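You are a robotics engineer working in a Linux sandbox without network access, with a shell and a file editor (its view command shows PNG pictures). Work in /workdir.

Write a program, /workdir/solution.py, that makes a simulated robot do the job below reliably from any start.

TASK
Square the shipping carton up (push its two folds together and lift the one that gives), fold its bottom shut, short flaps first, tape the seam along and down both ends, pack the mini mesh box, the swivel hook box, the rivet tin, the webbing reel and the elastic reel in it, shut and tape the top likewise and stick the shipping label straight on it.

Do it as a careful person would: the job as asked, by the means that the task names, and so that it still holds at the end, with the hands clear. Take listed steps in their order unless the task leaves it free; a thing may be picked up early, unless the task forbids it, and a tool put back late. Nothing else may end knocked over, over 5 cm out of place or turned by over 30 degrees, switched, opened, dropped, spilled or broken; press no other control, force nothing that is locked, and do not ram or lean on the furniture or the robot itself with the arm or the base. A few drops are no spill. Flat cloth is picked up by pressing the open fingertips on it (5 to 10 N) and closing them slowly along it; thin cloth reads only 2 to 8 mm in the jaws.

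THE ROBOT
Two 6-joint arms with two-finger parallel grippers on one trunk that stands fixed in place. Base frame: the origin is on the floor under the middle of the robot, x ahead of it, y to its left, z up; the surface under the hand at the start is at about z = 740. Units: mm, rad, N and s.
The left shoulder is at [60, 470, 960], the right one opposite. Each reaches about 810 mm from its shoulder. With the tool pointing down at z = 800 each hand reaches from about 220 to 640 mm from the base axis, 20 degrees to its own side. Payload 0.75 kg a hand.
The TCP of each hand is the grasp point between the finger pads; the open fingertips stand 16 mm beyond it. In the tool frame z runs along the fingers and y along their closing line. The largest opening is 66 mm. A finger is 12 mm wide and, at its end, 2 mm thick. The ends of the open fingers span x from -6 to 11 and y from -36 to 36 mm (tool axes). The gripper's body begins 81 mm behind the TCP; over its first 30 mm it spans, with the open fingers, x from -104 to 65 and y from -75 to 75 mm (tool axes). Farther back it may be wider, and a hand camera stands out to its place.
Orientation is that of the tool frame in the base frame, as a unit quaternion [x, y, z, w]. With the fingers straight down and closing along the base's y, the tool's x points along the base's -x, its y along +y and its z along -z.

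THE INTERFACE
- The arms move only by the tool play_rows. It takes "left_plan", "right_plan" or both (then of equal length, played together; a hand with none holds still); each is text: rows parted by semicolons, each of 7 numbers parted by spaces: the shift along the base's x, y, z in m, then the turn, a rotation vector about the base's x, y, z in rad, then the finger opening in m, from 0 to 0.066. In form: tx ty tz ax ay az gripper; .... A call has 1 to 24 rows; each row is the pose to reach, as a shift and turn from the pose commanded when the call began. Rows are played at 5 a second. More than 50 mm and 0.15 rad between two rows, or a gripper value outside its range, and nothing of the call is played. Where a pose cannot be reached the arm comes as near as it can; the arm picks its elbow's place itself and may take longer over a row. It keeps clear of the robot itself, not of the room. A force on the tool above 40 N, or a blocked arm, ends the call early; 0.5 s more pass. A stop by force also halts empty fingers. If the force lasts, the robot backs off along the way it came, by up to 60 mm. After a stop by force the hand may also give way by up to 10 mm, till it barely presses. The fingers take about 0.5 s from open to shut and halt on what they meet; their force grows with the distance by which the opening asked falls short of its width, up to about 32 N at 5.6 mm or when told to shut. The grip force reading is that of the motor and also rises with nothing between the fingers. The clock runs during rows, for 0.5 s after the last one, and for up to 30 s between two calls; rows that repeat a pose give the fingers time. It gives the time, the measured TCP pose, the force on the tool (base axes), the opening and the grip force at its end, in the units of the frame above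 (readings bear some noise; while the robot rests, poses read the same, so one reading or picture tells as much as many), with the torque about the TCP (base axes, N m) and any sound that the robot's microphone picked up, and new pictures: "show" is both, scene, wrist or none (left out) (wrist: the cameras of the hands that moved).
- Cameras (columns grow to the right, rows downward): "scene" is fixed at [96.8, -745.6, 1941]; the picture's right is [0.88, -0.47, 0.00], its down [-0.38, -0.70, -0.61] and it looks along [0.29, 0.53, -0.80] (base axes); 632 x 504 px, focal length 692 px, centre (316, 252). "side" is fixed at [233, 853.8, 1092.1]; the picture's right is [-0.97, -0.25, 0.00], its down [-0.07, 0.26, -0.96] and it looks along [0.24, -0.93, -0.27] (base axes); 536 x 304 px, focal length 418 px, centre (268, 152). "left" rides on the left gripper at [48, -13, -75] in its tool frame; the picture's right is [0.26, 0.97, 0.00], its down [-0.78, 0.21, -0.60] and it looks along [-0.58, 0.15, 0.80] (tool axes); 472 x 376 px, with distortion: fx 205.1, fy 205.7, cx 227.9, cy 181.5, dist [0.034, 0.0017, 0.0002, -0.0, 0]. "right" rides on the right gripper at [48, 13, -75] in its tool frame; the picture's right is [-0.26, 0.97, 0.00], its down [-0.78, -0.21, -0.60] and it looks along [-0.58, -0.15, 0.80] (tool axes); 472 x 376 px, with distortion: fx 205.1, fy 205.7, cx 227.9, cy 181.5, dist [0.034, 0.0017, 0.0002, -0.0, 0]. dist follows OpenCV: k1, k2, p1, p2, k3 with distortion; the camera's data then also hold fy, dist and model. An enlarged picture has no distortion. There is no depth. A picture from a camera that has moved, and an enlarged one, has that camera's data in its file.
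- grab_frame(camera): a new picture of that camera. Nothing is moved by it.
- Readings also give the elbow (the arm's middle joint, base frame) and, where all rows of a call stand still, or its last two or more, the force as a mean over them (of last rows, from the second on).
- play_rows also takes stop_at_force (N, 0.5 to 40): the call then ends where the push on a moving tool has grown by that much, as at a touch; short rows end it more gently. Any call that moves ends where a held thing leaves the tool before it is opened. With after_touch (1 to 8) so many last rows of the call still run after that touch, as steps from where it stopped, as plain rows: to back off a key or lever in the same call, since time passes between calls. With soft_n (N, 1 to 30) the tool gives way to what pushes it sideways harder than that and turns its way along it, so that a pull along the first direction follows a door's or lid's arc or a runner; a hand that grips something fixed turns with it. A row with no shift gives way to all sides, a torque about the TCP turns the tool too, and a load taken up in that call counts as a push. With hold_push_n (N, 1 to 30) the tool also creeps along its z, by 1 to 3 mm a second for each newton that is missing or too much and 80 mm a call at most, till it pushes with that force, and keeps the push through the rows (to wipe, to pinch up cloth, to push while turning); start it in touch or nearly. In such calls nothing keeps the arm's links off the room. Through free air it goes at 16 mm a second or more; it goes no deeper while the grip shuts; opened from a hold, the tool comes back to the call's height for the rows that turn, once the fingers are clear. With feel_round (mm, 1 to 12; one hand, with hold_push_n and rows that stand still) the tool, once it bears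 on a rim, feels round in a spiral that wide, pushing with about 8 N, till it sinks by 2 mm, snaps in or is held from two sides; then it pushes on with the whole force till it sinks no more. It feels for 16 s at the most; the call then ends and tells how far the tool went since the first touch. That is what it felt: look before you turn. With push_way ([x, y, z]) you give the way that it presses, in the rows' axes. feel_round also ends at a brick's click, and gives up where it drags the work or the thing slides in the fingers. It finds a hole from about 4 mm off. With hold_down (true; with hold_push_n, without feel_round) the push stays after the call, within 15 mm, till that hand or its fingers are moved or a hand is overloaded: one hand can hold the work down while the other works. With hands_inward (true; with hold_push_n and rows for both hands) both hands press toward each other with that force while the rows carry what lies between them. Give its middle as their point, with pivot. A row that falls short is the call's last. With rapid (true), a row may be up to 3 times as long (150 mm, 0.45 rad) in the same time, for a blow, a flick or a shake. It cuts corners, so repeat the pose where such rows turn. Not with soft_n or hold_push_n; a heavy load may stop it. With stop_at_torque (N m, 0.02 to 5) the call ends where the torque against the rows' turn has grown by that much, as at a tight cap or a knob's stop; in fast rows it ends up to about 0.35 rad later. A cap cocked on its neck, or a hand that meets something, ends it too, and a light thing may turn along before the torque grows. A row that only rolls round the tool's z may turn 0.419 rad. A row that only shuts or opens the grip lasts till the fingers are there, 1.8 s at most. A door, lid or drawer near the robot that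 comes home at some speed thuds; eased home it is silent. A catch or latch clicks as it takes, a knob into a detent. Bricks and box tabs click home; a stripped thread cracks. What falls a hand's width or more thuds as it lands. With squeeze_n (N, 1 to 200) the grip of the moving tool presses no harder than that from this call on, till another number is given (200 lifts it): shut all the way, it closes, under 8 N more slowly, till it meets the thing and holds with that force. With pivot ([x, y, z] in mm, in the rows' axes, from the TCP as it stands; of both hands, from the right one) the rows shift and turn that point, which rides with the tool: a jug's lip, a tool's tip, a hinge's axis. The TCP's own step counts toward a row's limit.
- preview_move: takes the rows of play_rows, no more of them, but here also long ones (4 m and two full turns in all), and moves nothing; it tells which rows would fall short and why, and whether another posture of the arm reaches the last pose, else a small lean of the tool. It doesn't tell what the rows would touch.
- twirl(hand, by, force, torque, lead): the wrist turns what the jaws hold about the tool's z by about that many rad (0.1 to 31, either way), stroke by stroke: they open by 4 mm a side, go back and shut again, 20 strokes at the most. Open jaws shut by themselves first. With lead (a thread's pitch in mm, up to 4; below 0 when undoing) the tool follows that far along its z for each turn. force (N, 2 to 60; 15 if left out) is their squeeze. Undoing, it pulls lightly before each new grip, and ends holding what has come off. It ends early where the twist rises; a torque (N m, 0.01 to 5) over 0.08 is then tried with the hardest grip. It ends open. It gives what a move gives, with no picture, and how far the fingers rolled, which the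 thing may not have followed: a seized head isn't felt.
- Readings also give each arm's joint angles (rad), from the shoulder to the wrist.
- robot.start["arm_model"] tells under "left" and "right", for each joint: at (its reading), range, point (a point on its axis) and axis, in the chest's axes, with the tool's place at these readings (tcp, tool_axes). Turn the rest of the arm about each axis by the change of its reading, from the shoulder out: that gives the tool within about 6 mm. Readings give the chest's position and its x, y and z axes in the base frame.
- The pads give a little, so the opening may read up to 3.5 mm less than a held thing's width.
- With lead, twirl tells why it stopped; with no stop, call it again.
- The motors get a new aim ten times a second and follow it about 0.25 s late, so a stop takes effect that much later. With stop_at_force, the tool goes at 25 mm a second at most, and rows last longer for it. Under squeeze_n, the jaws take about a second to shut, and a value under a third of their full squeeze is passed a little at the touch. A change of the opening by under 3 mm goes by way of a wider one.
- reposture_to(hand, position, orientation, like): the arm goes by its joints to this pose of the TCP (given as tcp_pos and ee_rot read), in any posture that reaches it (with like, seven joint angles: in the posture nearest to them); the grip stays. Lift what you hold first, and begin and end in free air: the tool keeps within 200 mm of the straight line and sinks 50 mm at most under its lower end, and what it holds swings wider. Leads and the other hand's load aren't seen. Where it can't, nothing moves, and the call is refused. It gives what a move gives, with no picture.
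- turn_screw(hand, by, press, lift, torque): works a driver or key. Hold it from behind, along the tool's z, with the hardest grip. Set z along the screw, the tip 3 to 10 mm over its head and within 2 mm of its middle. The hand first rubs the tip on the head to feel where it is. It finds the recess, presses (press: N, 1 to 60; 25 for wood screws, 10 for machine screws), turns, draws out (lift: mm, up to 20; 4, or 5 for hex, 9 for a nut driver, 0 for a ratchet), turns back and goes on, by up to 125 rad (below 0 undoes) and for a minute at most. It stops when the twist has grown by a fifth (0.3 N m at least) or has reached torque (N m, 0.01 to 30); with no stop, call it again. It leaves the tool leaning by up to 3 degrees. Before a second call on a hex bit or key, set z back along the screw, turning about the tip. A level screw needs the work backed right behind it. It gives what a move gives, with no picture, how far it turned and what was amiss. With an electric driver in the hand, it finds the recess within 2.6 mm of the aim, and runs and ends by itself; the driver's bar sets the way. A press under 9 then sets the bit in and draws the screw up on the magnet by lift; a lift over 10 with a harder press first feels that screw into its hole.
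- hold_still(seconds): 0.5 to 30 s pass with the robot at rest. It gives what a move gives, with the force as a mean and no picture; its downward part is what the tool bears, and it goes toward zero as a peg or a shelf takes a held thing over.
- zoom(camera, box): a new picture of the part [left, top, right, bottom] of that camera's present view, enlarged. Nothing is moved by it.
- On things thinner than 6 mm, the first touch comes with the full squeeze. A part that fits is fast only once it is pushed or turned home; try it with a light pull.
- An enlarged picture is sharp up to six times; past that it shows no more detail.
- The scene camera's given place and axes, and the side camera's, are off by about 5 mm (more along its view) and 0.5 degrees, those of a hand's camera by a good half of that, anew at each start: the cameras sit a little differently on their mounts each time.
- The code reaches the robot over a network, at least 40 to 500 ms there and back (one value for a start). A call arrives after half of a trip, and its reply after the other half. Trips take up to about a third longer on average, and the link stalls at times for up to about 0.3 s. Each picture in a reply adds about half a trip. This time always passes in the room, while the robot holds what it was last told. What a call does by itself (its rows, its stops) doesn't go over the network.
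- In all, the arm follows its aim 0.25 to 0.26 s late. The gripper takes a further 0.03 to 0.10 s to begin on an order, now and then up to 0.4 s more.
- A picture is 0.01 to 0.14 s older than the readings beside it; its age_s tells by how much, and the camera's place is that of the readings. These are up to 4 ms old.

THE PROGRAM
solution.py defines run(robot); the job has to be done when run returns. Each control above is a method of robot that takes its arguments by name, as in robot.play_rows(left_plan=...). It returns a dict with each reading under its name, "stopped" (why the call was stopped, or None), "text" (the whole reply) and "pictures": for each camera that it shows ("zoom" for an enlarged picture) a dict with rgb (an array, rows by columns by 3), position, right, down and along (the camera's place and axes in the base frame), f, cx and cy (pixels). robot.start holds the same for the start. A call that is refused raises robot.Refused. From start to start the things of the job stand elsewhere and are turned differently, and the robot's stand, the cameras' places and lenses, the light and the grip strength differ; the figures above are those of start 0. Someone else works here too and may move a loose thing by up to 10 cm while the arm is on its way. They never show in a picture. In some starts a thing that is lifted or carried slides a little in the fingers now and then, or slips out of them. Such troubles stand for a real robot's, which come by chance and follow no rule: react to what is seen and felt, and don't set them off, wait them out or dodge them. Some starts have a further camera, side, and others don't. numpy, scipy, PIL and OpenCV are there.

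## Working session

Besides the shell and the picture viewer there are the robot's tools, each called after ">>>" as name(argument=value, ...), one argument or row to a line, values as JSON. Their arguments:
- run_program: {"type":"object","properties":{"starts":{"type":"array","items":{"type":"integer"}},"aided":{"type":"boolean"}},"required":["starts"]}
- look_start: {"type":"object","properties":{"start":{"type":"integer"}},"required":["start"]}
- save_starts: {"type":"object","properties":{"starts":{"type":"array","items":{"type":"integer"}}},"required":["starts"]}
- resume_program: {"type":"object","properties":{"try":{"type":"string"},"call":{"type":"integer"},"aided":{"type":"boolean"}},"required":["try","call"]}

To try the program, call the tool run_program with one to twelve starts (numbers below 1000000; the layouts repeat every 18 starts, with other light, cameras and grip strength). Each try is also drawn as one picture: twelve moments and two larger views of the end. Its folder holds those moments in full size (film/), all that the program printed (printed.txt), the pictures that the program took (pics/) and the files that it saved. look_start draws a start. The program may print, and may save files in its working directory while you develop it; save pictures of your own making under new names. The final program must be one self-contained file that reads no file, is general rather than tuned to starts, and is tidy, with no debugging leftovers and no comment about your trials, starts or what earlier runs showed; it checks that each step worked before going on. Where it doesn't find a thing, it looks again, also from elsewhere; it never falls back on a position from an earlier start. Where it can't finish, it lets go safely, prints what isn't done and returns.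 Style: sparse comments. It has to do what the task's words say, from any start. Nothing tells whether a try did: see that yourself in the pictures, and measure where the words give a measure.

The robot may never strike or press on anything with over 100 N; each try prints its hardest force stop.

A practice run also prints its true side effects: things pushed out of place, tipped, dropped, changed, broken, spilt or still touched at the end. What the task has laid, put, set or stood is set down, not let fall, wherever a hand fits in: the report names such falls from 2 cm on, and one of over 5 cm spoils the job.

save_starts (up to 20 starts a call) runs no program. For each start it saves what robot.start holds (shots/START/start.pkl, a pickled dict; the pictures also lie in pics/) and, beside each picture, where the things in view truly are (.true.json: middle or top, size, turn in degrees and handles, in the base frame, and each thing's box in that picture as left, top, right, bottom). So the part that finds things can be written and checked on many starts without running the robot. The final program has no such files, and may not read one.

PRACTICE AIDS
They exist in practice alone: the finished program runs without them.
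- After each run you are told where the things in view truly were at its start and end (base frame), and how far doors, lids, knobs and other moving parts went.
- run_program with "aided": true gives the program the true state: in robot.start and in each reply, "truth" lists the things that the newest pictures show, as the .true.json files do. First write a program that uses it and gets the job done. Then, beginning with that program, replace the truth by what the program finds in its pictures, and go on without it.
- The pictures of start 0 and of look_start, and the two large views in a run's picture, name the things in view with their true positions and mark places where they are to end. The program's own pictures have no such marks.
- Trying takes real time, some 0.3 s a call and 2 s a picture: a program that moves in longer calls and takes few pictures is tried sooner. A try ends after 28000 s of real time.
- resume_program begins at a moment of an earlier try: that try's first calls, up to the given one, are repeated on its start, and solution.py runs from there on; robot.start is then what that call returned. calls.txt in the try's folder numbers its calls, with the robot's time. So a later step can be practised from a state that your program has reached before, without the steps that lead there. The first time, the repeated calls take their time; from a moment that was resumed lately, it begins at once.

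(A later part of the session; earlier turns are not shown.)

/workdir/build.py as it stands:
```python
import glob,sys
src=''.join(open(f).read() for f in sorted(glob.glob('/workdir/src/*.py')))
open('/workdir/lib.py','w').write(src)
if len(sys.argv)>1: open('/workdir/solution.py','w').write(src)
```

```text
The carton is packed, taped and labelled.

start 147: the program ran to its end; ended at 1296 s after 683 calls; force stops 0; side effects: none; picture: runs/105_start147/film.png
truly, at the start (base frame, mm): mini mesh box middle [550.0, 313.0, 762.0], turned 96.0 degrees; shipping carton inside top [445.0, 18.0, 828.0], turned -120.0 degrees; swivel hook box middle [639.0, 277.0, 757.0], turned 96.0 degrees; rivet tin middle [629.0, 379.0, 756.0], turned 96.0 degrees; webbing reel middle [726.0, 281.0, 759.0], turned 96.0 degrees; elastic reel middle [716.0, 381.0, 765.0], turned 96.0 degrees; shipping label middle [697.0, -386.0, 815.0], turned -78.0 degrees; navy mesh sample middle [359.0, 655.0, 757.0]; shipping carton back bottom flap middle [319.0, -105.0, 752.0], turned to 0.0 degrees (shut 90.0, open 0.0); shipping carton right bottom flap middle [305.0, -138.0, 745.0], turned to -0.0 degrees (shut 90.0, open 0.0); shipping carton back wall middle [400.0, -152.0, 752.0], turned to 178.0 degrees (shut 90.0, open 0.0); shipping carton front bottom flap middle [402.0, 42.0, 742.0], turned to 0.0 degrees (shut 90.0, open 0.0); shipping carton right wall middle [383.0, -182.0, 745.0], turned to 2.0 degrees (shut 90.0, open 0.0); shipping carton left bottom flap middle [423.0, 71.0, 749.0], turned to 0.0 degrees (shut 90.0, open 0.0); shipping carton left wall middle [501.0, 27.0, 749.0], turned to 2.0 degrees (shut 90.0, open 0.0); shipping carton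 back top flap middle [482.0, -198.0, 752.0], turned to 0.0 degrees (shut 90.0, open 0.0)
truly, at the end (base frame, mm): shipping carton middle [306.0, -72.0, 792.0], turned 146.0 degrees; mini mesh box middle [357.0, 2.0, 761.0], turned 55.0 degrees; shipping carton inside top [355.0, 0.0, 748.0], turned 146.0 degrees; swivel hook box middle [279.0, 33.0, 760.0], turned 59.0 degrees; rivet tin middle [421.0, -54.0, 759.0], turned -31.0 degrees; webbing reel middle [339.0, -29.0, 794.0], turned -11.0 degrees; elastic reel middle [377.0, 15.0, 800.0], turned -32.0 degrees; shipping label middle [328.0, -33.0, 845.0], turned 56.0 degrees; blue tape gun middle [437.0, -407.0, 769.0], turned -2.0 degrees; shipping carton right top flap middle [289.0, 45.0, 839.0], turned to 89.9 degrees (shut 90.0, open 0.0); shipping carton back top flap middle [378.0, 37.0, 843.0], turned to 90.1 degrees (shut 90.0, open 0.0); shipping carton back wall middle [402.0, 73.0, 792.0], turned to 90.8 degrees (shut 90.0, open 0.0); shipping carton front top flap middle [331.0, -36.0, 843.0], turned to 90.2 degrees (shut 90.0, open 0.0); shipping carton left top flap middle [419.0, -44.0, 839.0], turned to 89.9 degrees (shut 90.0, open 0.0); shipping carton right wall middle [253.0, 69.0, 792.0], turned to 89.2 degrees (shut 90.0, open 0.0); shipping carton left wall middle [455.0, -68.0, 792.0], turned to 89.2 degrees (shut 90.0, open 0.0)
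truly, parts that move: shipping carton back bottom flap turns from 90 (shut) to 0 (open) degrees: 0 at the start, -0.9 to 90.3 on the way, 90 at the end; shipping carton right bottom flap turns from 90 (shut) to 0 (open) degrees: -0 at the start, -0 to 143.1 on the way, 89.7 at the end; shipping carton back wall turns from 90 (shut) to 0 (open) degrees: 178 at the start, 45 to 178 on the way, 90.8 at the end; shipping carton front bottom flap turns from 90 (shut) to 0 (open) degrees: 0 at the start, -0.5 to 90.3 on the way, 90 at the end; shipping carton right wall turns from 90 (shut) to 0 (open) degrees: 2 at the start, 2 to 135 on the way, 89.2 at the end; shipping carton left bottom flap turns from 90 (shut) to 0 (open) degrees: 0 at the start, 0 to 146.5 on the way, 89.7 at the end; shipping carton left wall turns from 90 (shut) to 0 (open) degrees: 2 at the start, 2 to 135 on the way, 89.2 at the end; shipping carton back top flap turns from 90 (shut) to 0 (open) degrees: 0 at the start, -77.6 to 90.3 on the way, 90.1 at the end
The carton is packed, taped and labelled.

start 148: the program ran to its end; ended at 1356 s after 680 calls; force stops 0; side effects: none; picture: runs/105_start148/film.png
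truly, at the start (base frame, mm): shipping carton middle [401.0, -1.0, 742.0], turned -95.0 degrees; mini mesh box middle [512.0, 334.0, 762.0], turned 74.0 degrees; shipping carton inside top [356.0, 4.0, 828.0], turned -95.0 degrees; swivel hook box middle [582.0, 267.0, 757.0], turned 74.0 degrees; rivet tin middle [609.0, 365.0, 756.0], turned 74.0 degrees; webbing reel middle [664.0, 239.0, 759.0], turned 74.0 degrees; elastic reel middle [691.0, 335.0, 765.0], turned 74.0 degrees; shipping label middle [657.0, -380.0, 815.0], turned -90.0 degrees; shipping carton front bottom flap middle [307.0, 8.0, 742.0], turned to 0.0 degrees (shut 90.0, open 0.0); shipping carton back wall middle [385.0, -170.0, 752.0], turned to 178.0 degrees (shut 90.0, open 0.0); shipping carton back bottom flap middle [291.0, -161.0, 752.0], turned to 0.0 degrees (shut 90.0, open 0.0); shipping carton left bottom flap middle [314.0, 43.0, 749.0], turned to 0.0 degrees (shut 90.0, open 0.0); shipping carton left wall middle [404.0, 34.0, 749.0], turned to 2.0 degrees (shut 90.0, open 0.0); shipping carton right bottom flap middle [292.0, -196.0, 745.0], turned to -0.0 degrees (shut 90.0, open 0.0); shipping carton right wall middle [381.0, -205.0, 745.0], turned to 2.0 degrees (shut 90.0, open 0.0); shipping carton front top flap middle [494.0, -9.0, 742.0], turned to 0.0 degrees (shut 90.0, open 0.0)
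truly, at the end (base frame, mm): shipping carton middle [309.0, -76.0, 792.0], turned 146.0 degrees; mini mesh box middle [358.0, -4.0, 761.0], turned -125.0 degrees; shipping carton inside top [358.0, -4.0, 748.0], turned 146.0 degrees; swivel hook box middle [282.0, 32.0, 760.0], turned 59.0 degrees; rivet tin middle [418.0, -60.0, 759.0], turned -57.0 degrees; webbing reel middle [341.0, -31.0, 794.0], turned -35.0 degrees; elastic reel middle [375.0, 22.0, 800.0], turned -35.0 degrees; shipping label middle [334.0, -36.0, 845.0], turned 55.0 degrees; blue tape gun middle [421.0, -381.0, 769.0], turned 0.0 degrees; shipping carton front top flap middle [333.0, -40.0, 843.0], turned to 90.2 degrees (shut 90.0, open 0.0); shipping carton left top flap middle [422.0, -48.0, 839.0], turned to 89.9 degrees (shut 90.0, open 0.0); shipping carton right top flap middle [293.0, 41.0, 839.0], turned to 89.9 degrees (shut 90.0, open 0.0); shipping carton back top flap middle [381.0, 33.0, 843.0], turned to 90.1 degrees (shut 90.0, open 0.0); shipping carton back wall middle [406.0, 69.0, 792.0], turned to 90.7 degrees (shut 90.0, open 0.0); shipping carton left wall middle [458.0, -72.0, 792.0], turned to 89.3 degrees (shut 90.0, open 0.0); picking tray middle [601.0, 312.0, 746.0], turned 76.0 degrees
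truly, parts that move: shipping carton front bottom flap turns from 90 (shut) to 0 (open) degrees: 0 at the start, -1 to 90.3 on the way, 90 at the end; shipping carton back wall turns from 90 (shut) to 0 (open) degrees: 178 at the start, 45 to 178 on the way, 90.7 at the end; shipping carton back bottom flap turns from 90 (shut) to 0 (open) degrees: 0 at the start, -1.5 to 90.3 on the way, 90 at the end; shipping carton left bottom flap turns from 90 (shut) to 0 (open) degrees: 0 at the start, 0 to 146.3 on the way, 89.7 at the end; shipping carton left wall turns from 90 (shut) to 0 (open) degrees: 2 at the start, 2 to 135 on the way, 89.3 at the end; shipping carton right bottom flap turns from 90 (shut) to 0 (open) degrees: -0 at the start, -0 to 140.5 on the way, 89.7 at the end; shipping carton right wall turns from 90 (shut) to 0 (open) degrees: 2 at the start, 2 to 135 on the way, 89.3 at the end; shipping carton front top flap turns from 90 (shut) to 0 (open) degrees: 0 at the start, -76.2 to 90.3 on the way, 90.2 at the end
The carton is packed, taped and labelled.

start 149: the program ran to its end; ended at 1310 s after 695 calls; force stops 1, the hardest at 42 N; side effects: none; picture: runs/105_start149/film.png
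truly, at the start (base frame, mm): shipping carton middle [315.0, -4.0, 742.0], turned -85.0 degrees; mini mesh box middle [648.0, 250.0, 762.0], turned -86.0 degrees; shipping carton inside top [270.0, -8.0, 828.0], turned -85.0 degrees; swivel hook box middle [560.0, 290.0, 757.0], turned -86.0 degrees; rivet tin middle [567.0, 188.0, 756.0], turned -86.0 degrees; webbing reel middle [473.0, 289.0, 759.0], turned -86.0 degrees; elastic reel middle [479.0, 189.0, 765.0], turned -86.0 degrees; shipping label middle [706.0, -410.0, 815.0], turned -89.0 degrees; shipping carton left wall middle [312.0, 31.0, 749.0], turned to 2.0 degrees (shut 90.0, open 0.0); shipping carton back wall middle [329.0, -174.0, 752.0], turned to 178.0 degrees (shut 90.0, open 0.0); shipping carton front top flap middle [408.0, 3.0, 742.0], turned to 0.0 degrees (shut 90.0, open 0.0); shipping carton left top flap middle [402.0, 38.0, 749.0], turned to 0.0 degrees (shut 90.0, open 0.0); shipping carton back top flap middle [423.0, -166.0, 752.0], turned to 0.0 degrees (shut 90.0, open 0.0); shipping carton front bottom flap middle [221.0, -12.0, 742.0], turned to 0.0 degrees (shut 90.0, open 0.0); shipping carton left bottom flap middle [222.0, 23.0, 749.0], turned to 0.0 degrees (shut 90.0, open 0.0); shipping carton right wall middle [332.0, -209.0, 745.0], turned to 2.0 degrees (shut 90.0, open 0.0)
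truly, at the end (base frame, mm): shipping carton middle [295.0, -76.0, 792.0], turned 144.0 degrees; mini mesh box middle [345.0, -6.0, 761.0], turned -127.0 degrees; shipping carton inside top [346.0, -6.0, 748.0], turned 144.0 degrees; swivel hook box middle [269.0, 35.0, 760.0], turned -123.0 degrees; rivet tin middle [406.0, -64.0, 759.0], turned 166.0 degrees; webbing reel middle [326.0, -25.0, 794.0], turned 164.0 degrees; elastic reel middle [363.0, 17.0, 800.0], turned 165.0 degrees; shipping label middle [322.0, -35.0, 845.0], turned 54.0 degrees; blue tape gun middle [486.0, -375.0, 769.0], turned -20.0 degrees; shipping carton left top flap middle [408.0, -52.0, 839.0], turned to 89.9 degrees (shut 90.0, open 0.0); shipping carton front top flap middle [320.0, -41.0, 843.0], turned to 90.2 degrees (shut 90.0, open 0.0); shipping carton right top flap middle [282.0, 42.0, 839.0], turned to 89.9 degrees (shut 90.0, open 0.0); shipping carton back top flap middle [370.0, 30.0, 843.0], turned to 90.1 degrees (shut 90.0, open 0.0); shipping carton back wall middle [396.0, 65.0, 792.0], turned to 90.7 degrees (shut 90.0, open 0.0); shipping carton left wall middle [443.0, -77.0, 792.0], turned to 89.3 degrees (shut 90.0, open 0.0); picking tray middle [560.0, 245.0, 746.0], turned -86.0 degrees
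truly, parts that move: shipping carton left wall turns from 90 (shut) to 0 (open) degrees: 2 at the start, 2 to 135 on the way, 89.3 at the end; shipping carton back wall turns from 90 (shut) to 0 (open) degrees: 178 at the start, 45 to 178 on the way, 90.7 at the end; shipping carton front top flap turns from 90 (shut) to 0 (open) degrees: 0 at the start, -74.3 to 90.3 on the way, 90.2 at the end; shipping carton left top flap turns from 90 (shut) to 0 (open) degrees: 0 at the start, 0 to 141.3 on the way, 89.9 at the end; shipping carton back top flap turns from 90 (shut) to 0 (open) degrees: 0 at the start, -75.4 to 90.3 on the way, 90.1 at the end; shipping carton front bottom flap turns from 90 (shut) to 0 (open) degrees: 0 at the start, -1.4 to 90.3 on the way, 90 at the end; shipping carton left bottom flap turns from 90 (shut) to 0 (open) degrees: 0 at the start, 0 to 145.5 on the way, 89.7 at the end; shipping carton right wall turns from 90 (shut) to 0 (open) degrees: 2 at the start, 2 to 135 on the way, 89.3 at the end
The carton is packed, taped and labelled.

start 150: the program ran to its end; ended at 1213 s after 682 calls; force stops 0; side effects: none; picture: runs/105_start150/film.png
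truly, at the start (base frame, mm): shipping carton middle [405.0, 79.0, 742.0], turned -94.0 degrees; mini mesh box middle [651.0, 349.0, 762.0], turned -87.0 degrees; shipping carton inside top [360.0, 82.0, 828.0], turned -94.0 degrees; swivel hook box middle [563.0, 389.0, 757.0], turned -87.0 degrees; rivet tin middle [569.0, 287.0, 756.0], turned -87.0 degrees; webbing reel middle [476.0, 389.0, 759.0], turned -87.0 degrees; elastic reel middle [482.0, 289.0, 765.0], turned -87.0 degrees; shipping label middle [689.0, -343.0, 815.0], turned -91.0 degrees; shipping carton back wall middle [393.0, -90.0, 752.0], turned to 178.0 degrees (shut 90.0, open 0.0); shipping carton back bottom flap middle [299.0, -84.0, 752.0], turned to 0.0 degrees (shut 90.0, open 0.0); shipping carton right bottom flap middle [301.0, -119.0, 745.0], turned to -0.0 degrees (shut 90.0, open 0.0); shipping carton back top flap middle [487.0, -97.0, 752.0], turned to 0.0 degrees (shut 90.0, open 0.0); shipping carton front bottom flap middle [311.0, 86.0, 742.0], turned to 0.0 degrees (shut 90.0, open 0.0); shipping carton left bottom flap middle [317.0, 120.0, 749.0], turned to 0.0 degrees (shut 90.0, open 0.0); shipping carton left wall middle [407.0, 114.0, 749.0], turned to 2.0 degrees (shut 90.0, open 0.0); shipping carton front top flap middle [498.0, 73.0, 742.0], turned to 0.0 degrees (shut 90.0, open 0.0)
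truly, at the end (base frame, mm): shipping carton middle [302.0, -78.0, 792.0], turned 145.0 degrees; mini mesh box middle [351.0, -10.0, 761.0], turned -126.0 degrees; shipping carton inside top [351.0, -7.0, 748.0], turned 145.0 degrees; swivel hook box middle [273.0, 29.0, 760.0], turned -121.0 degrees; rivet tin middle [415.0, -62.0, 759.0], turned 169.0 degrees; webbing reel middle [333.0, -31.0, 794.0], turned 144.0 degrees; elastic reel middle [370.0, 14.0, 800.0], turned 166.0 degrees; shipping label middle [326.0, -40.0, 845.0], turned 55.0 degrees; blue tape gun middle [421.0, -309.0, 769.0], turned -5.0 degrees; shipping carton left top flap middle [415.0, -52.0, 839.0], turned to 89.9 degrees (shut 90.0, open 0.0); shipping carton front top flap middle [327.0, -43.0, 843.0], turned to 90.2 degrees (shut 90.0, open 0.0); picking tray middle [561.0, 349.0, 746.0], turned -86.0 degrees; shipping carton right top flap middle [286.0, 39.0, 839.0], turned to 89.9 degrees (shut 90.0, open 0.0); shipping carton back top flap middle [375.0, 30.0, 843.0], turned to 90.1 degrees (shut 90.0, open 0.0); shipping carton back wall middle [400.0, 65.0, 792.0], turned to 90.5 degrees (shut 90.0, open 0.0); shipping carton left wall middle [451.0, -76.0, 792.0], turned to 89.5 degrees (shut 90.0, open 0.0)
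truly, parts that move: shipping carton back wall turns from 90 (shut) to 0 (open) degrees: 178 at the start, 45 to 178 on the way, 90.5 at the end; shipping carton back bottom flap turns from 90 (shut) to 0 (open) degrees: 0 at the start, -1.5 to 90.3 on the way, 90 at the end; shipping carton right bottom flap turns from 90 (shut) to 0 (open) degrees: -0 at the start, -0 to 140.8 on the way, 89.7 at the end; shipping carton back top flap turns from 90 (shut) to 0 (open) degrees: 0 at the start, -75.3 to 90.3 on the way, 90.1 at the end; shipping carton front bottom flap turns from 90 (shut) to 0 (open) degrees: 0 at the start, -1.4 to 90.3 on the way, 90 at the end; shipping carton left bottom flap turns from 90 (shut) to 0 (open) degrees: 0 at the start, 0 to 145.3 on the way, 89.7 at the end; shipping carton left wall turns from 90 (shut) to 0 (open) degrees: 2 at the start, 2 to 135 on the way, 89.5 at the end; shipping carton front top flap turns from 90 (shut) to 0 (open) degrees: 0 at the start, -75.7 to 90.3 on the way, 90.2 at the end
The carton is packed, taped and labelled.

start 151: the program ran to its end; ended at 1271 s after 640 calls; force stops 0; side effects: none; picture: runs/105_start151/film.png
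truly, at the start (base frame, mm): shipping carton middle [479.0, 42.0, 742.0], turned -102.0 degrees; mini mesh box middle [376.0, 383.0, 762.0], turned 80.0 degrees; shipping carton inside top [435.0, 52.0, 828.0], turned -102.0 degrees; swivel hook box middle [452.0, 324.0, 757.0], turned 80.0 degrees; rivet tin middle [470.0, 424.0, 756.0], turned 80.0 degrees; webbing reel middle [536.0, 303.0, 759.0], turned 80.0 degrees; elastic reel middle [554.0, 402.0, 765.0], turned 80.0 degrees; shipping label middle [716.0, -348.0, 815.0], turned -89.0 degrees; shipping carton back bottom flap middle [351.0, -104.0, 752.0], turned to 0.0 degrees (shut 90.0, open 0.0); picking tray middle [464.0, 367.0, 746.0], turned 80.0 degrees; shipping carton right bottom flap middle [347.0, -139.0, 745.0], turned to -0.0 degrees (shut 90.0, open 0.0); shipping carton front bottom flap middle [387.0, 62.0, 742.0], turned to 0.0 degrees (shut 90.0, open 0.0); shipping carton left bottom flap middle [398.0, 96.0, 749.0], turned to 0.0 degrees (shut 90.0, open 0.0); shipping carton back wall middle [443.0, -124.0, 752.0], turned to 178.0 degrees (shut 90.0, open 0.0); shipping carton right wall middle [435.0, -158.0, 745.0], turned to 2.0 degrees (shut 90.0, open 0.0); shipping carton left wall middle [486.0, 77.0, 749.0], turned to 2.0 degrees (shut 90.0, open 0.0)
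truly, at the end (base frame, mm): shipping carton middle [300.0, -69.0, 792.0], turned 146.0 degrees; mini mesh box middle [353.0, 2.0, 761.0], turned 54.0 degrees; shipping carton inside top [349.0, 3.0, 748.0], turned 146.0 degrees; swivel hook box middle [274.0, 38.0, 760.0], turned 59.0 degrees; rivet tin middle [411.0, -51.0, 759.0], turned -34.0 degrees; webbing reel middle [331.0, -23.0, 794.0], turned -36.0 degrees; elastic reel middle [368.0, 27.0, 800.0], turned -35.0 degrees; shipping label middle [322.0, -29.0, 845.0], turned 56.0 degrees; blue tape gun middle [468.0, -353.0, 769.0], turned -5.0 degrees; picking tray middle [464.0, 367.0, 746.0], turned 80.0 degrees; shipping carton right top flap middle [283.0, 48.0, 839.0], turned to 89.9 degrees (shut 90.0, open 0.0); shipping carton back top flap middle [372.0, 40.0, 843.0], turned to 90.1 degrees (shut 90.0, open 0.0); shipping carton back wall middle [396.0, 76.0, 792.0], turned to 90.8 degrees (shut 90.0, open 0.0); shipping carton left top flap middle [413.0, -41.0, 839.0], turned to 89.9 degrees (shut 90.0, open 0.0); shipping carton front top flap middle [324.0, -33.0, 843.0], turned to 90.2 degrees (shut 90.0, open 0.0); shipping carton left wall middle [449.0, -65.0, 792.0], turned to 89.2 degrees (shut 90.0, open 0.0)
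truly, parts that move: shipping carton back bottom flap turns from 90 (shut) to 0 (open) degrees: 0 at the start, -1.4 to 90.3 on the way, 90 at the end; shipping carton right bottom flap turns from 90 (shut) to 0 (open) degrees: -0 at the start, -0 to 142.3 on the way, 89.7 at the end; shipping carton front bottom flap turns from 90 (shut) to 0 (open) degrees: 0 at the start, -1.4 to 90.3 on the way, 90 at the end; shipping carton left bottom flap turns from 90 (shut) to 0 (open) degrees: 0 at the start, 0 to 146.5 on the way, 89.7 at the end; shipping carton back wall turns from 90 (shut) to 0 (open) degrees: 178 at the start, 45 to 178 on the way, 90.8 at the end; shipping carton right wall turns from 90 (shut) to 0 (open) degrees: 2 at the start, 2 to 135 on the way, 89.2 at the end; shipping carton left wall turns from 90 (shut) to 0 (open) degrees: 2 at the start, 2 to 135 on the way, 89.2 at the end; shipping carton right top flap turns from 90 (shut) to 0 (open) degrees: -0 at the start, -0 to 139.3 on the way, 89.9 at the end
The carton is packed, taped and labelled.

start 152: the program ran to its end; ended at 1488 s after 688 calls; force stops 0; side effects: none; picture: runs/105_start152/film.png
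truly, at the start (base frame, mm): shipping carton middle [452.0, 128.0, 742.0], turned -118.0 degrees; mini mesh box middle [483.0, 398.0, 762.0], turned 93.0 degrees; shipping carton inside top [413.0, 149.0, 828.0], turned -118.0 degrees; swivel hook box middle [570.0, 357.0, 757.0], turned 93.0 degrees; rivet tin middle [565.0, 459.0, 756.0], turned 93.0 degrees; webbing reel middle [658.0, 357.0, 759.0], turned 93.0 degrees; elastic reel middle [653.0, 457.0, 765.0], turned 93.0 degrees; shipping label middle [644.0, -300.0, 815.0], turned -93.0 degrees; shipping carton back bottom flap middle [288.0, 23.0, 752.0], turned to 0.0 degrees (shut 90.0, open 0.0); shipping carton right bottom flap middle [275.0, -10.0, 745.0], turned to -0.0 degrees (shut 90.0, open 0.0); shipping carton back wall middle [371.0, -22.0, 752.0], turned to 178.0 degrees (shut 90.0, open 0.0); shipping carton right wall middle [354.0, -53.0, 745.0], turned to 2.0 degrees (shut 90.0, open 0.0); shipping carton back top flap middle [453.0, -66.0, 752.0], turned to 0.0 degrees (shut 90.0, open 0.0); picking tray middle [573.0, 403.0, 746.0], turned 93.0 degrees; shipping carton right top flap middle [433.0, -95.0, 745.0], turned to -0.0 degrees (shut 90.0, open 0.0); shipping carton left bottom flap middle [390.0, 202.0, 749.0], turned to 0.0 degrees (shut 90.0, open 0.0)
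truly, at the end (base frame, mm): shipping carton middle [320.0, -82.0, 792.0], turned 145.0 degrees; mini mesh box middle [369.0, -8.0, 761.0], turned 54.0 degrees; shipping carton inside top [370.0, -11.0, 748.0], turned 145.0 degrees; swivel hook box middle [290.0, 31.0, 760.0], turned 58.0 degrees; rivet tin middle [432.0, -63.0, 759.0], turned -31.0 degrees; webbing reel middle [353.0, -34.0, 794.0], turned -11.0 degrees; elastic reel middle [390.0, 15.0, 800.0], turned -36.0 degrees; shipping label middle [341.0, -44.0, 845.0], turned 55.0 degrees; blue tape gun middle [389.0, -285.0, 769.0], turned 39.0 degrees; shipping carton front top flap middle [345.0, -47.0, 843.0], turned to 90.2 degrees (shut 90.0, open 0.0); shipping carton left top flap middle [433.0, -56.0, 839.0], turned to 90.0 degrees (shut 90.0, open 0.0); shipping carton right top flap middle [306.0, 35.0, 839.0], turned to 90.0 degrees (shut 90.0, open 0.0); shipping carton back top flap middle [394.0, 26.0, 843.0], turned to 90.1 degrees (shut 90.0, open 0.0); picking tray middle [578.0, 409.0, 746.0], turned 94.0 degrees; shipping carton back wall middle [419.0, 61.0, 792.0], turned to 90.8 degrees (shut 90.0, open 0.0); shipping carton right wall middle [270.0, 60.0, 792.0], turned to 89.2 degrees (shut 90.0, open 0.0)
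truly, parts that move: shipping carton back bottom flap turns from 90 (shut) to 0 (open) degrees: 0 at the start, -1.4 to 90.3 on the way, 90 at the end; shipping carton right bottom flap turns from 90 (shut) to 0 (open) degrees: -0 at the start, -0 to 142.9 on the way, 89.7 at the end; shipping carton back wall turns from 90 (shut) to 0 (open) degrees: 178 at the start, 45 to 178 on the way, 90.8 at the end; shipping carton right wall turns from 90 (shut) to 0 (open) degrees: 2 at the start, 2 to 135 on the way, 89.2 at the end; shipping carton back top flap turns from 90 (shut) to 0 (open) degrees: 0 at the start, -77 to 90.3 on the way, 90.1 at the end; shipping carton right top flap turns from 90 (shut) to 0 (open) degrees: -0 at the start, -0 to 139.3 on the way, 90 at the end; shipping carton left bottom flap turns from 90 (shut) to 0 (open) degrees: 0 at the start, 0 to 146.3 on the way, 89.7 at the end; shipping carton front bottom flap turns from 90 (shut) to 0 (open) degrees: 0 at the start, -1.4 to 90.3 on the way, 90 at the end
The carton is packed, taped and labelled.

start 153: the program ran to its end; ended at 1431 s after 763 calls; force stops 0; side effects: picking tray was pushed out of place; picture: runs/105_start153/film.png
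truly, at the start (base frame, mm): shipping carton middle [473.0, 58.0, 742.0], turned -86.0 degrees; mini mesh box middle [523.0, 319.0, 762.0], turned -92.0 degrees; shipping carton inside top [428.0, 55.0, 828.0], turned -86.0 degrees; swivel hook box middle [440.0, 368.0, 757.0], turned -92.0 degrees; rivet tin middle [436.0, 266.0, 756.0], turned -92.0 degrees; webbing reel middle [353.0, 376.0, 759.0], turned -92.0 degrees; elastic reel middle [349.0, 276.0, 765.0], turned -92.0 degrees; shipping label middle [671.0, -376.0, 815.0], turned -62.0 degrees; shipping carton back bottom flap middle [391.0, -118.0, 752.0], turned to 0.0 degrees (shut 90.0, open 0.0); picking tray middle [433.0, 323.0, 746.0], turned -92.0 degrees; shipping carton right bottom flap middle [397.0, -152.0, 745.0], turned to -0.0 degrees (shut 90.0, open 0.0); shipping carton front bottom flap middle [379.0, 52.0, 742.0], turned to 0.0 degrees (shut 90.0, open 0.0); shipping carton back wall middle [484.0, -111.0, 752.0], turned to 178.0 degrees (shut 90.0, open 0.0); shipping carton left bottom flap middle [380.0, 87.0, 749.0], turned to 0.0 degrees (shut 90.0, open 0.0); shipping carton left wall middle [470.0, 93.0, 749.0], turned to 2.0 degrees (shut 90.0, open 0.0); shipping carton back top flap middle [578.0, -105.0, 752.0], turned to 0.0 degrees (shut 90.0, open 0.0)
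truly, at the end (base frame, mm): shipping carton middle [297.0, -76.0, 792.0], turned 144.0 degrees; mini mesh box middle [349.0, -4.0, 761.0], turned -126.0 degrees; shipping carton inside top [348.0, -6.0, 748.0], turned 144.0 degrees; swivel hook box middle [271.0, 34.0, 760.0], turned 57.0 degrees; rivet tin middle [407.0, -62.0, 759.0], turned 168.0 degrees; webbing reel middle [329.0, -31.0, 794.0], turned 143.0 degrees; elastic reel middle [365.0, 16.0, 800.0], turned 167.0 degrees; shipping label middle [319.0, -37.0, 845.0], turned 54.0 degrees; blue tape gun middle [444.0, -320.0, 769.0], turned 4.0 degrees; picking tray middle [433.0, 415.0, 746.0], turned -93.0 degrees; shipping carton left top flap middle [410.0, -52.0, 839.0], turned to 89.9 degrees (shut 90.0, open 0.0); shipping carton front top flap middle [322.0, -41.0, 843.0], turned to 90.2 degrees (shut 90.0, open 0.0); shipping carton right top flap middle [283.0, 41.0, 839.0], turned to 89.9 degrees (shut 90.0, open 0.0); shipping carton back top flap middle [371.0, 31.0, 843.0], turned to 90.1 degrees (shut 90.0, open 0.0); shipping carton back wall middle [397.0, 66.0, 792.0], turned to 90.8 degrees (shut 90.0, open 0.0); shipping carton left wall middle [446.0, -76.0, 792.0], turned to 89.2 degrees (shut 90.0, open 0.0)
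truly, parts that move: shipping carton back bottom flap turns from 90 (shut) to 0 (open) degrees: 0 at the start, -1.5 to 90.3 on the way, 90 at the end; shipping carton right bottom flap turns from 90 (shut) to 0 (open) degrees: -0 at the start, -0 to 139.7 on the way, 89.7 at the end; shipping carton front bottom flap turns from 90 (shut) to 0 (open) degrees: 0 at the start, -1.4 to 90.3 on the way, 90 at the end; shipping carton back wall turns from 90 (shut) to 0 (open) degrees: 178 at the start, 45 to 178 on the way, 90.8 at the end; shipping carton left bottom flap turns from 90 (shut) to 0 (open) degrees: 0 at the start, 0 to 146 on the way, 89.7 at the end; shipping carton left wall turns from 90 (shut) to 0 (open) degrees: 2 at the start, 2 to 135 on the way, 89.2 at the end; shipping carton back top flap turns from 90 (shut) to 0 (open) degrees: 0 at the start, -76.6 to 90.3 on the way, 90.1 at the end; shipping carton left top flap turns from 90 (shut) to 0 (open) degrees: 0 at the start, 0 to 141.3 on the way, 89.9 at the end
Stopped: the right hand finds no free way. Not done: labelling, putting the tray back.

start 154: the program ran to its end; ended at 1438 s after 772 calls; force stops 0; side effects: none; picture: runs/105_start154/film.png
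truly, at the start (base frame, mm): shipping carton middle [385.0, 102.0, 742.0], turned -102.0 degrees; mini mesh box middle [605.0, 254.0, 762.0], turned 180.0 degrees; shipping carton inside top [341.0, 111.0, 828.0], turned -102.0 degrees; swivel hook box middle [650.0, 339.0, 757.0], turned 180.0 degrees; rivet tin middle [548.0, 339.0, 756.0], turned 180.0 degrees; webbing reel middle [655.0, 426.0, 759.0], turned 180.0 degrees; elastic reel middle [555.0, 426.0, 765.0], turned 180.0 degrees; shipping label middle [607.0, -333.0, 815.0], turned -76.0 degrees; shipping carton back wall middle [349.0, -64.0, 752.0], turned to 178.0 degrees (shut 90.0, open 0.0); shipping carton right wall middle [342.0, -99.0, 745.0], turned to 2.0 degrees (shut 90.0, open 0.0); shipping carton back bottom flap middle [258.0, -45.0, 752.0], turned to 0.0 degrees (shut 90.0, open 0.0); shipping carton back top flap middle [441.0, -84.0, 752.0], turned to 0.0 degrees (shut 90.0, open 0.0); shipping carton right bottom flap middle [254.0, -80.0, 745.0], turned to -0.0 degrees (shut 90.0, open 0.0); shipping carton front bottom flap middle [293.0, 122.0, 742.0], turned to 0.0 degrees (shut 90.0, open 0.0); shipping carton left wall middle [392.0, 136.0, 749.0], turned to 2.0 degrees (shut 90.0, open 0.0); shipping carton front top flap middle [477.0, 82.0, 742.0], turned to 0.0 degrees (shut 90.0, open 0.0)
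truly, at the end (base frame, mm): shipping carton middle [300.0, -76.0, 792.0], turned 144.0 degrees; mini mesh box middle [352.0, -1.0, 761.0], turned 54.0 degrees; shipping carton inside top [350.0, -5.0, 748.0], turned 144.0 degrees; swivel hook box middle [273.0, 30.0, 760.0], turned 58.0 degrees; rivet tin middle [411.0, -60.0, 759.0], turned 56.0 degrees; webbing reel middle [331.0, -32.0, 794.0], turned 54.0 degrees; elastic reel middle [368.0, 20.0, 800.0], turned 54.0 degrees; shipping label middle [326.0, -36.0, 845.0], turned 55.0 degrees; blue tape gun middle [355.0, -294.0, 769.0], turned -18.0 degrees; shipping carton left top flap middle [413.0, -51.0, 839.0], turned to 89.9 degrees (shut 90.0, open 0.0); shipping carton front top flap middle [325.0, -41.0, 843.0], turned to 90.1 degrees (shut 90.0, open 0.0); shipping carton right top flap middle [285.0, 42.0, 839.0], turned to 89.9 degrees (shut 90.0, open 0.0); shipping carton back top flap middle [374.0, 32.0, 843.0], turned to 90.1 degrees (shut 90.0, open 0.0); shipping carton back wall middle [399.0, 67.0, 792.0], turned to 90.8 degrees (shut 90.0, open 0.0); shipping carton left wall middle [448.0, -75.0, 792.0], turned to 89.2 degrees (shut 90.0, open 0.0); shipping carton right wall middle [250.0, 67.0, 792.0], turned to 89.2 degrees (shut 90.0, open 0.0)
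truly, parts that move: shipping carton back wall turns from 90 (shut) to 0 (open) degrees: 178 at the start, 45 to 178 on the way, 90.8 at the end; shipping carton right wall turns from 90 (shut) to 0 (open) degrees: 2 at the start, 2 to 135.1 on the way, 89.2 at the end; shipping carton back bottom flap turns from 90 (shut) to 0 (open) degrees: 0 at the start, -1.4 to 90.3 on the way, 90 at the end; shipping carton back top flap turns from 90 (shut) to 0 (open) degrees: 0 at the start, -75.6 to 90.3 on the way, 90.1 at the end; shipping carton right bottom flap turns from 90 (shut) to 0 (open) degrees: -0 at the start, -0 to 144.4 on the way, 89.7 at the end; shipping carton front bottom flap turns from 90 (shut) to 0 (open) degrees: 0 at the start, -1.4 to 90.3 on the way, 90 at the end; shipping carton left wall turns from 90 (shut) to 0 (open) degrees: 2 at the start, 2 to 135.1 on the way, 89.2 at the end; shipping carton front top flap turns from 90 (shut) to 0 (open) degrees: 0 at the start, -75.4 to 90.3 on the way, 90.1 at the end
The carton is packed, taped and labelled.

start 155: the program ran to its end; ended at 1468 s after 691 calls; force stops 0; side effects: none; picture: runs/105_start155/film.png
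truly, at the start (base frame, mm): shipping carton middle [464.0, 30.0, 742.0], turned -93.0 degrees; mini mesh box middle [734.0, 326.0, 762.0], turned -110.0 degrees; shipping carton inside top [419.0, 32.0, 828.0], turned -93.0 degrees; swivel hook box middle [669.0, 398.0, 757.0], turned -110.0 degrees; rivet tin middle [634.0, 302.0, 756.0], turned -110.0 degrees; webbing reel middle [589.0, 432.0, 759.0], turned -110.0 degrees; elastic reel middle [555.0, 338.0, 765.0], turned -110.0 degrees; shipping label middle [672.0, -344.0, 815.0], turned -126.0 degrees; shipping carton back bottom flap middle [360.0, -134.0, 752.0], turned to 0.0 degrees (shut 90.0, open 0.0); shipping carton front bottom flap middle [370.0, 35.0, 742.0], turned to 0.0 degrees (shut 90.0, open 0.0); shipping carton left bottom flap middle [376.0, 70.0, 749.0], turned to 0.0 degrees (shut 90.0, open 0.0); shipping carton right bottom flap middle [362.0, -170.0, 745.0], turned to -0.0 degrees (shut 90.0, open 0.0); shipping carton back wall middle [454.0, -140.0, 752.0], turned to 178.0 degrees (shut 90.0, open 0.0); shipping carton left wall middle [465.0, 65.0, 749.0], turned to 2.0 degrees (shut 90.0, open 0.0); picking tray middle [649.0, 357.0, 746.0], turned -110.0 degrees; shipping carton back top flap middle [548.0, -145.0, 752.0], turned to 0.0 degrees (shut 90.0, open 0.0)
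truly, at the end (base frame, mm): shipping carton middle [304.0, -76.0, 792.0], turned 145.0 degrees; mini mesh box middle [356.0, -5.0, 761.0], turned 53.0 degrees; shipping carton inside top [354.0, -6.0, 748.0], turned 145.0 degrees; swivel hook box middle [283.0, 30.0, 760.0], turned 58.0 degrees; rivet tin middle [420.0, -64.0, 759.0], turned 142.0 degrees; webbing reel middle [334.0, -30.0, 794.0], turned 120.0 degrees; elastic reel middle [372.0, 18.0, 800.0], turned 143.0 degrees; shipping label middle [328.0, -37.0, 845.0], turned 54.0 degrees; blue tape gun middle [417.0, -350.0, 769.0], turned 5.0 degrees; shipping carton left top flap middle [418.0, -51.0, 839.0], turned to 89.9 degrees (shut 90.0, open 0.0); shipping carton front top flap middle [329.0, -41.0, 843.0], turned to 90.2 degrees (shut 90.0, open 0.0); shipping carton right top flap middle [290.0, 41.0, 839.0], turned to 89.9 degrees (shut 90.0, open 0.0); shipping carton back top flap middle [378.0, 31.0, 843.0], turned to 90.1 degrees (shut 90.0, open 0.0); shipping carton back wall middle [403.0, 66.0, 792.0], turned to 90.7 degrees (shut 90.0, open 0.0); shipping carton left wall middle [453.0, -76.0, 792.0], turned to 89.3 degrees (shut 90.0, open 0.0); shipping carton right wall middle [255.0, 66.0, 792.0], turned to 89.3 degrees (shut 90.0, open 0.0)
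truly, parts that move: shipping carton back bottom flap turns from 90 (shut) to 0 (open) degrees: 0 at the start, -1.5 to 90.3 on the way, 90 at the end; shipping carton front bottom flap turns from 90 (shut) to 0 (open) degrees: 0 at the start, -1.4 to 90.3 on the way, 90 at the end; shipping carton left bottom flap turns from 90 (shut) to 0 (open) degrees: 0 at the start, 0 to 146.5 on the way, 89.7 at the end; shipping carton right bottom flap turns from 90 (shut) to 0 (open) degrees: -0 at the start, -0 to 143.1 on the way, 89.7 at the end; shipping carton back wall turns from 90 (shut) to 0 (open) degrees: 178 at the start, 45 to 178 on the way, 90.7 at the end; shipping carton left wall turns from 90 (shut) to 0 (open) degrees: 2 at the start, 2 to 135.1 on the way, 89.3 at the end; shipping carton back top flap turns from 90 (shut) to 0 (open) degrees: 0 at the start, -75 to 90.3 on the way, 90.1 at the end; shipping carton right top flap turns from 90 (shut) to 0 (open) degrees: -0 at the start, -0 to 139.3 on the way, 89.9 at the end
The carton is packed, taped and labelled.
```

View /workdir/runs/105_start153/film.png

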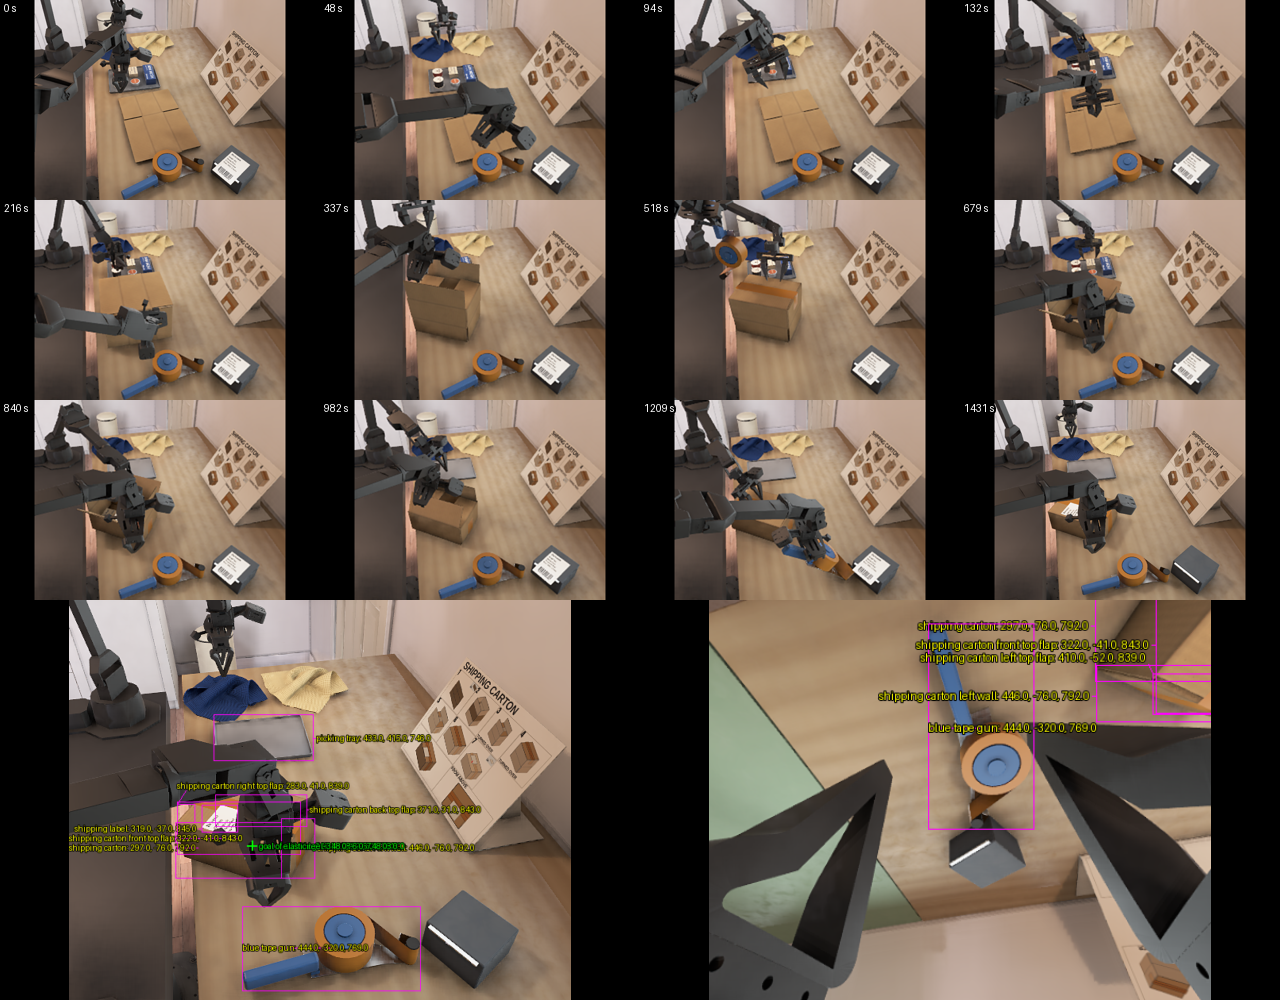

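```bash
cd /workdir; ls runs/105_start153 runs/105_start153/pics | head -30; tail -22 runs/105_start153/calls.txt; ls runs/105_start153/pics | tail -8; cat runs/105_start153/pics/$(ls runs/105_start153/pics | grep json | tail -1); grep -v -E "^[0-9]+ [0-9.]+ s [a-z_]+$" runs/105_start149/calls.txt | head; cat dry.py | head -60
```

```text
runs/105_start153:
calls.txt
film
film.png
pics
printed.txt
solution.py

runs/105_start153/pics:
000_left.json
000_left.png
000_right.json
000_right.png
000_scene.json
000_scene.png
000_side.json
000_side.png
005_left.json
005_left.png
009_left.json
009_left.png
015_left.json
015_left.png
018_left.json
018_left.png
022_right.json
022_right.png
026_right.json
026_right.png
031_right.json
742 1387.5 s play_rows
743 1388.7 s play_rows
744 1390.9 s play_rows
745 1391.9 s play_rows
746 1393.0 s play_rows
747 1395.2 s play_rows
748 1396.2 s play_rows
749 1397.5 s play_rows
750 1399.7 s play_rows
751 1401.1 s play_rows
752 1404.4 s play_rows
753 1407.7 s play_rows
754 1409.4 s reposture_to
755 1414.8 s play_rows
756 1416.3 s play_rows
757 1416.5 s grab_frame
758 1418.5 s play_rows
759 1420.0 s play_rows
760 1423.7 s play_rows
761 1424.9 s play_rows
762 1425.9 s play_rows
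763 1430.6 s play_rows
776_right.json
776_right.png
779_right.json
779_right.png
795_left.json
795_left.png
821_right.json
821_right.png
{"position": [114.0, -34.6, 1191.9], "right": [0.161, 0.9814, 0.1046], "down": [0.6432, -0.1848, 0.7431], "along": [0.7486, -0.0523, -0.661], "f": 205.1, "cx": 227.9, "cy": 181.5, "fy": 205.7, "dist": [0.034, 0.0017, 0.0002, -0.0, 0], "model": "radial", "age_s": 0.025}"""dry run of the job on an ideal robot with things at their true places: python3 dry.py starts..."""
import sys,os,pickle
os.environ['NOBUILD']='1';os.system('python3 /workdir/build.py')
import mock,lay
from lib import *
import lib,traceback
GUN={0: (421, -444, -5), 1: (441, -306, 10), 2: (414, -403, 16), 3: (433, -398, 6), 4: (423, -380, 0), 5: (489, -374, -19), 6: (425, -307, -5), 7: (469, -350, -5), 8: (401, -287, 28), 9: (434, -308, 16), 10: (356, -295, -18), 11: (410, -334, 19), 12: (410, -294, 0), 13: (433, -377, -5), 14: (440, -308, 21), 15: (407, -241, 2), 16: (455, -468, 19), 17: (366, -337, -26)}
OFF=eval(os.environ.get('OFF','[]'))
if os.environ.get('BENCH'): x,y,a=eval(os.environ['BENCH']);lib.BOTTOM_UP[:]=flat(x,y,rad(a),924)
class Dry(Job):
    def sight_fingers(s,*a): pass
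    def view(s,c,p=None): return None
    def locate(s,*a,**k): return True
    def width(s,h): return s.fake.get(h,super().width(h))
    fake={}
    def find(s,name,views,*a,**k):
        if name in s.first: s.expect(name,s.first.pop(name),LOOSE)
        s.mind(name);return True
    def take_gun(s,K): s.fake['right']=21;r=super().take_gun(K);print('  reach',round(s.near_reach(48)),end='');return r
    def likeliest(s,names,views,p,span):
        lie,x,y,a=s.lands.pop(0) if s.lands else ('hub up',*(s.home['gun']@inv(LIES['hub up']))[:2,3],deg(heading(s.home['gun'])))
        s.expect(lie,flat(x,y,rad(a)),LOOSE);return lie,1
    lands=eval(os.environ.get('LANDS','[]'))
    def hang_gun(s,G): s.fake['right']=21;r=super().hang_gun(G);s.fake.clear();print('  hang',G[:2,3].round(),round(deg(heading(G))),r);return r
    def drag_gun(s,G): print('  drag',G[:2,3].round());super().drag_gun(G)
    def lay_gun(s,K): super().lay_gun(K);s.fake.clear()
    def transfer(s,n): s.fake['left']=PACKING[n][0];super().transfer(n);s.fake.clear()
    def see_label(s,L): super().see_label(L);return np.eye(4)
    def see_gun(s): return True
    def tape_spans(s): return True
    def contrast(s,v,P): return np.ones(len(P))
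    def centre_carton(s):
        T=s.bench;s.n=getattr(s,'n',0)+1
        if OFF: s.expect('carton',T@flat(*np.multiply(OFF[s.n%len(OFF)],[1,1,rad(1)]),0),LOOSE+[8]*6,np.r_[rad(float(os.environ.get('SH',0)))*(s.n==1),s.belief['carton'][7:]])
        return super().centre_carton()
    def take_label(s,l): return super().take_label(l)
    def feel(s,poses,depth=7): super().feel(poses,depth);return {h:0 for h in poses}
ST={}
def warn(s,w):
    f=[x for x in traceback.extract_stack() if x.filename.endswith('lib.py') and x.name not in('go','move','clasp','settle','feel','play','roll')][-1]
    for h in SIDE:
        if w.get(h[0]+'st',0)>572 and f.name!='follow': ST[h[0],f.name,f.lineno]=max(ST.get((h[0],f.name,f.lineno),0),round(w[h[0]+'st']))
    w={k:v for k,v in w.items() if k[1:]!='st'}
    w={k:round(v) for k,v in w.items() if v<(-40 if 'low' in k else 14 if 'ease' not in k else 6)}
    if w:
        f=[x for x in traceback.extract_stack() if x.filename.endswith('lib.py') and x.name not in('go','move','clasp','settle','feel','play')]
        print('  !',*['%s:%d'%(x.name,x.lineno) for x in f[-2:]],w,*[s.q[h].round(2).tolist() for h in SIDE if h[0]+'ease' in w])
mock.Mock.warn=warn;mock.TRUTH=[]
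def dry(S,cls=Dry,only=None):
    T=lay.things(S);st=pickle.load(open(f'/workdir/shots/{S}/start.pkl','rb'));r=mock.Mock(st);b=cls(r);F=lambda t,z=TABLE:flat(*t['centre'][:2],rad(t['yaw']),z)
    g=GUN.get(S,list(GUN.values())[S%5])
    b.first={'kit':F(T['mini mesh box'])@pose([0,-90,0]),'flat carton':F(T['carton']),'label':F(T['label'],815)@pose(R=Rz(np.pi/2)),'gun':flat(*g[:2],rad(g[2]),769)@pose([141.5,-50.5,0])}
    for what,step in b.steps():
        try: step()
        except Failed as e: print(S,what,'FAILED',e,[x.lineno for x in traceback.extract_tb(e.__traceback__)]);break
    [b.leave(h) for h in SIDE];print('  stretch',ST);ST.clear()
    print(S,'t',round(r.t),'calls',r._n,'tray',(b.place('tray')-b.home['tray'])[:2,3].round() if 'tray' in b.base else '')
if __name__=='__main__':
    for S in sys.argv[1:]: dry(int(S))
```

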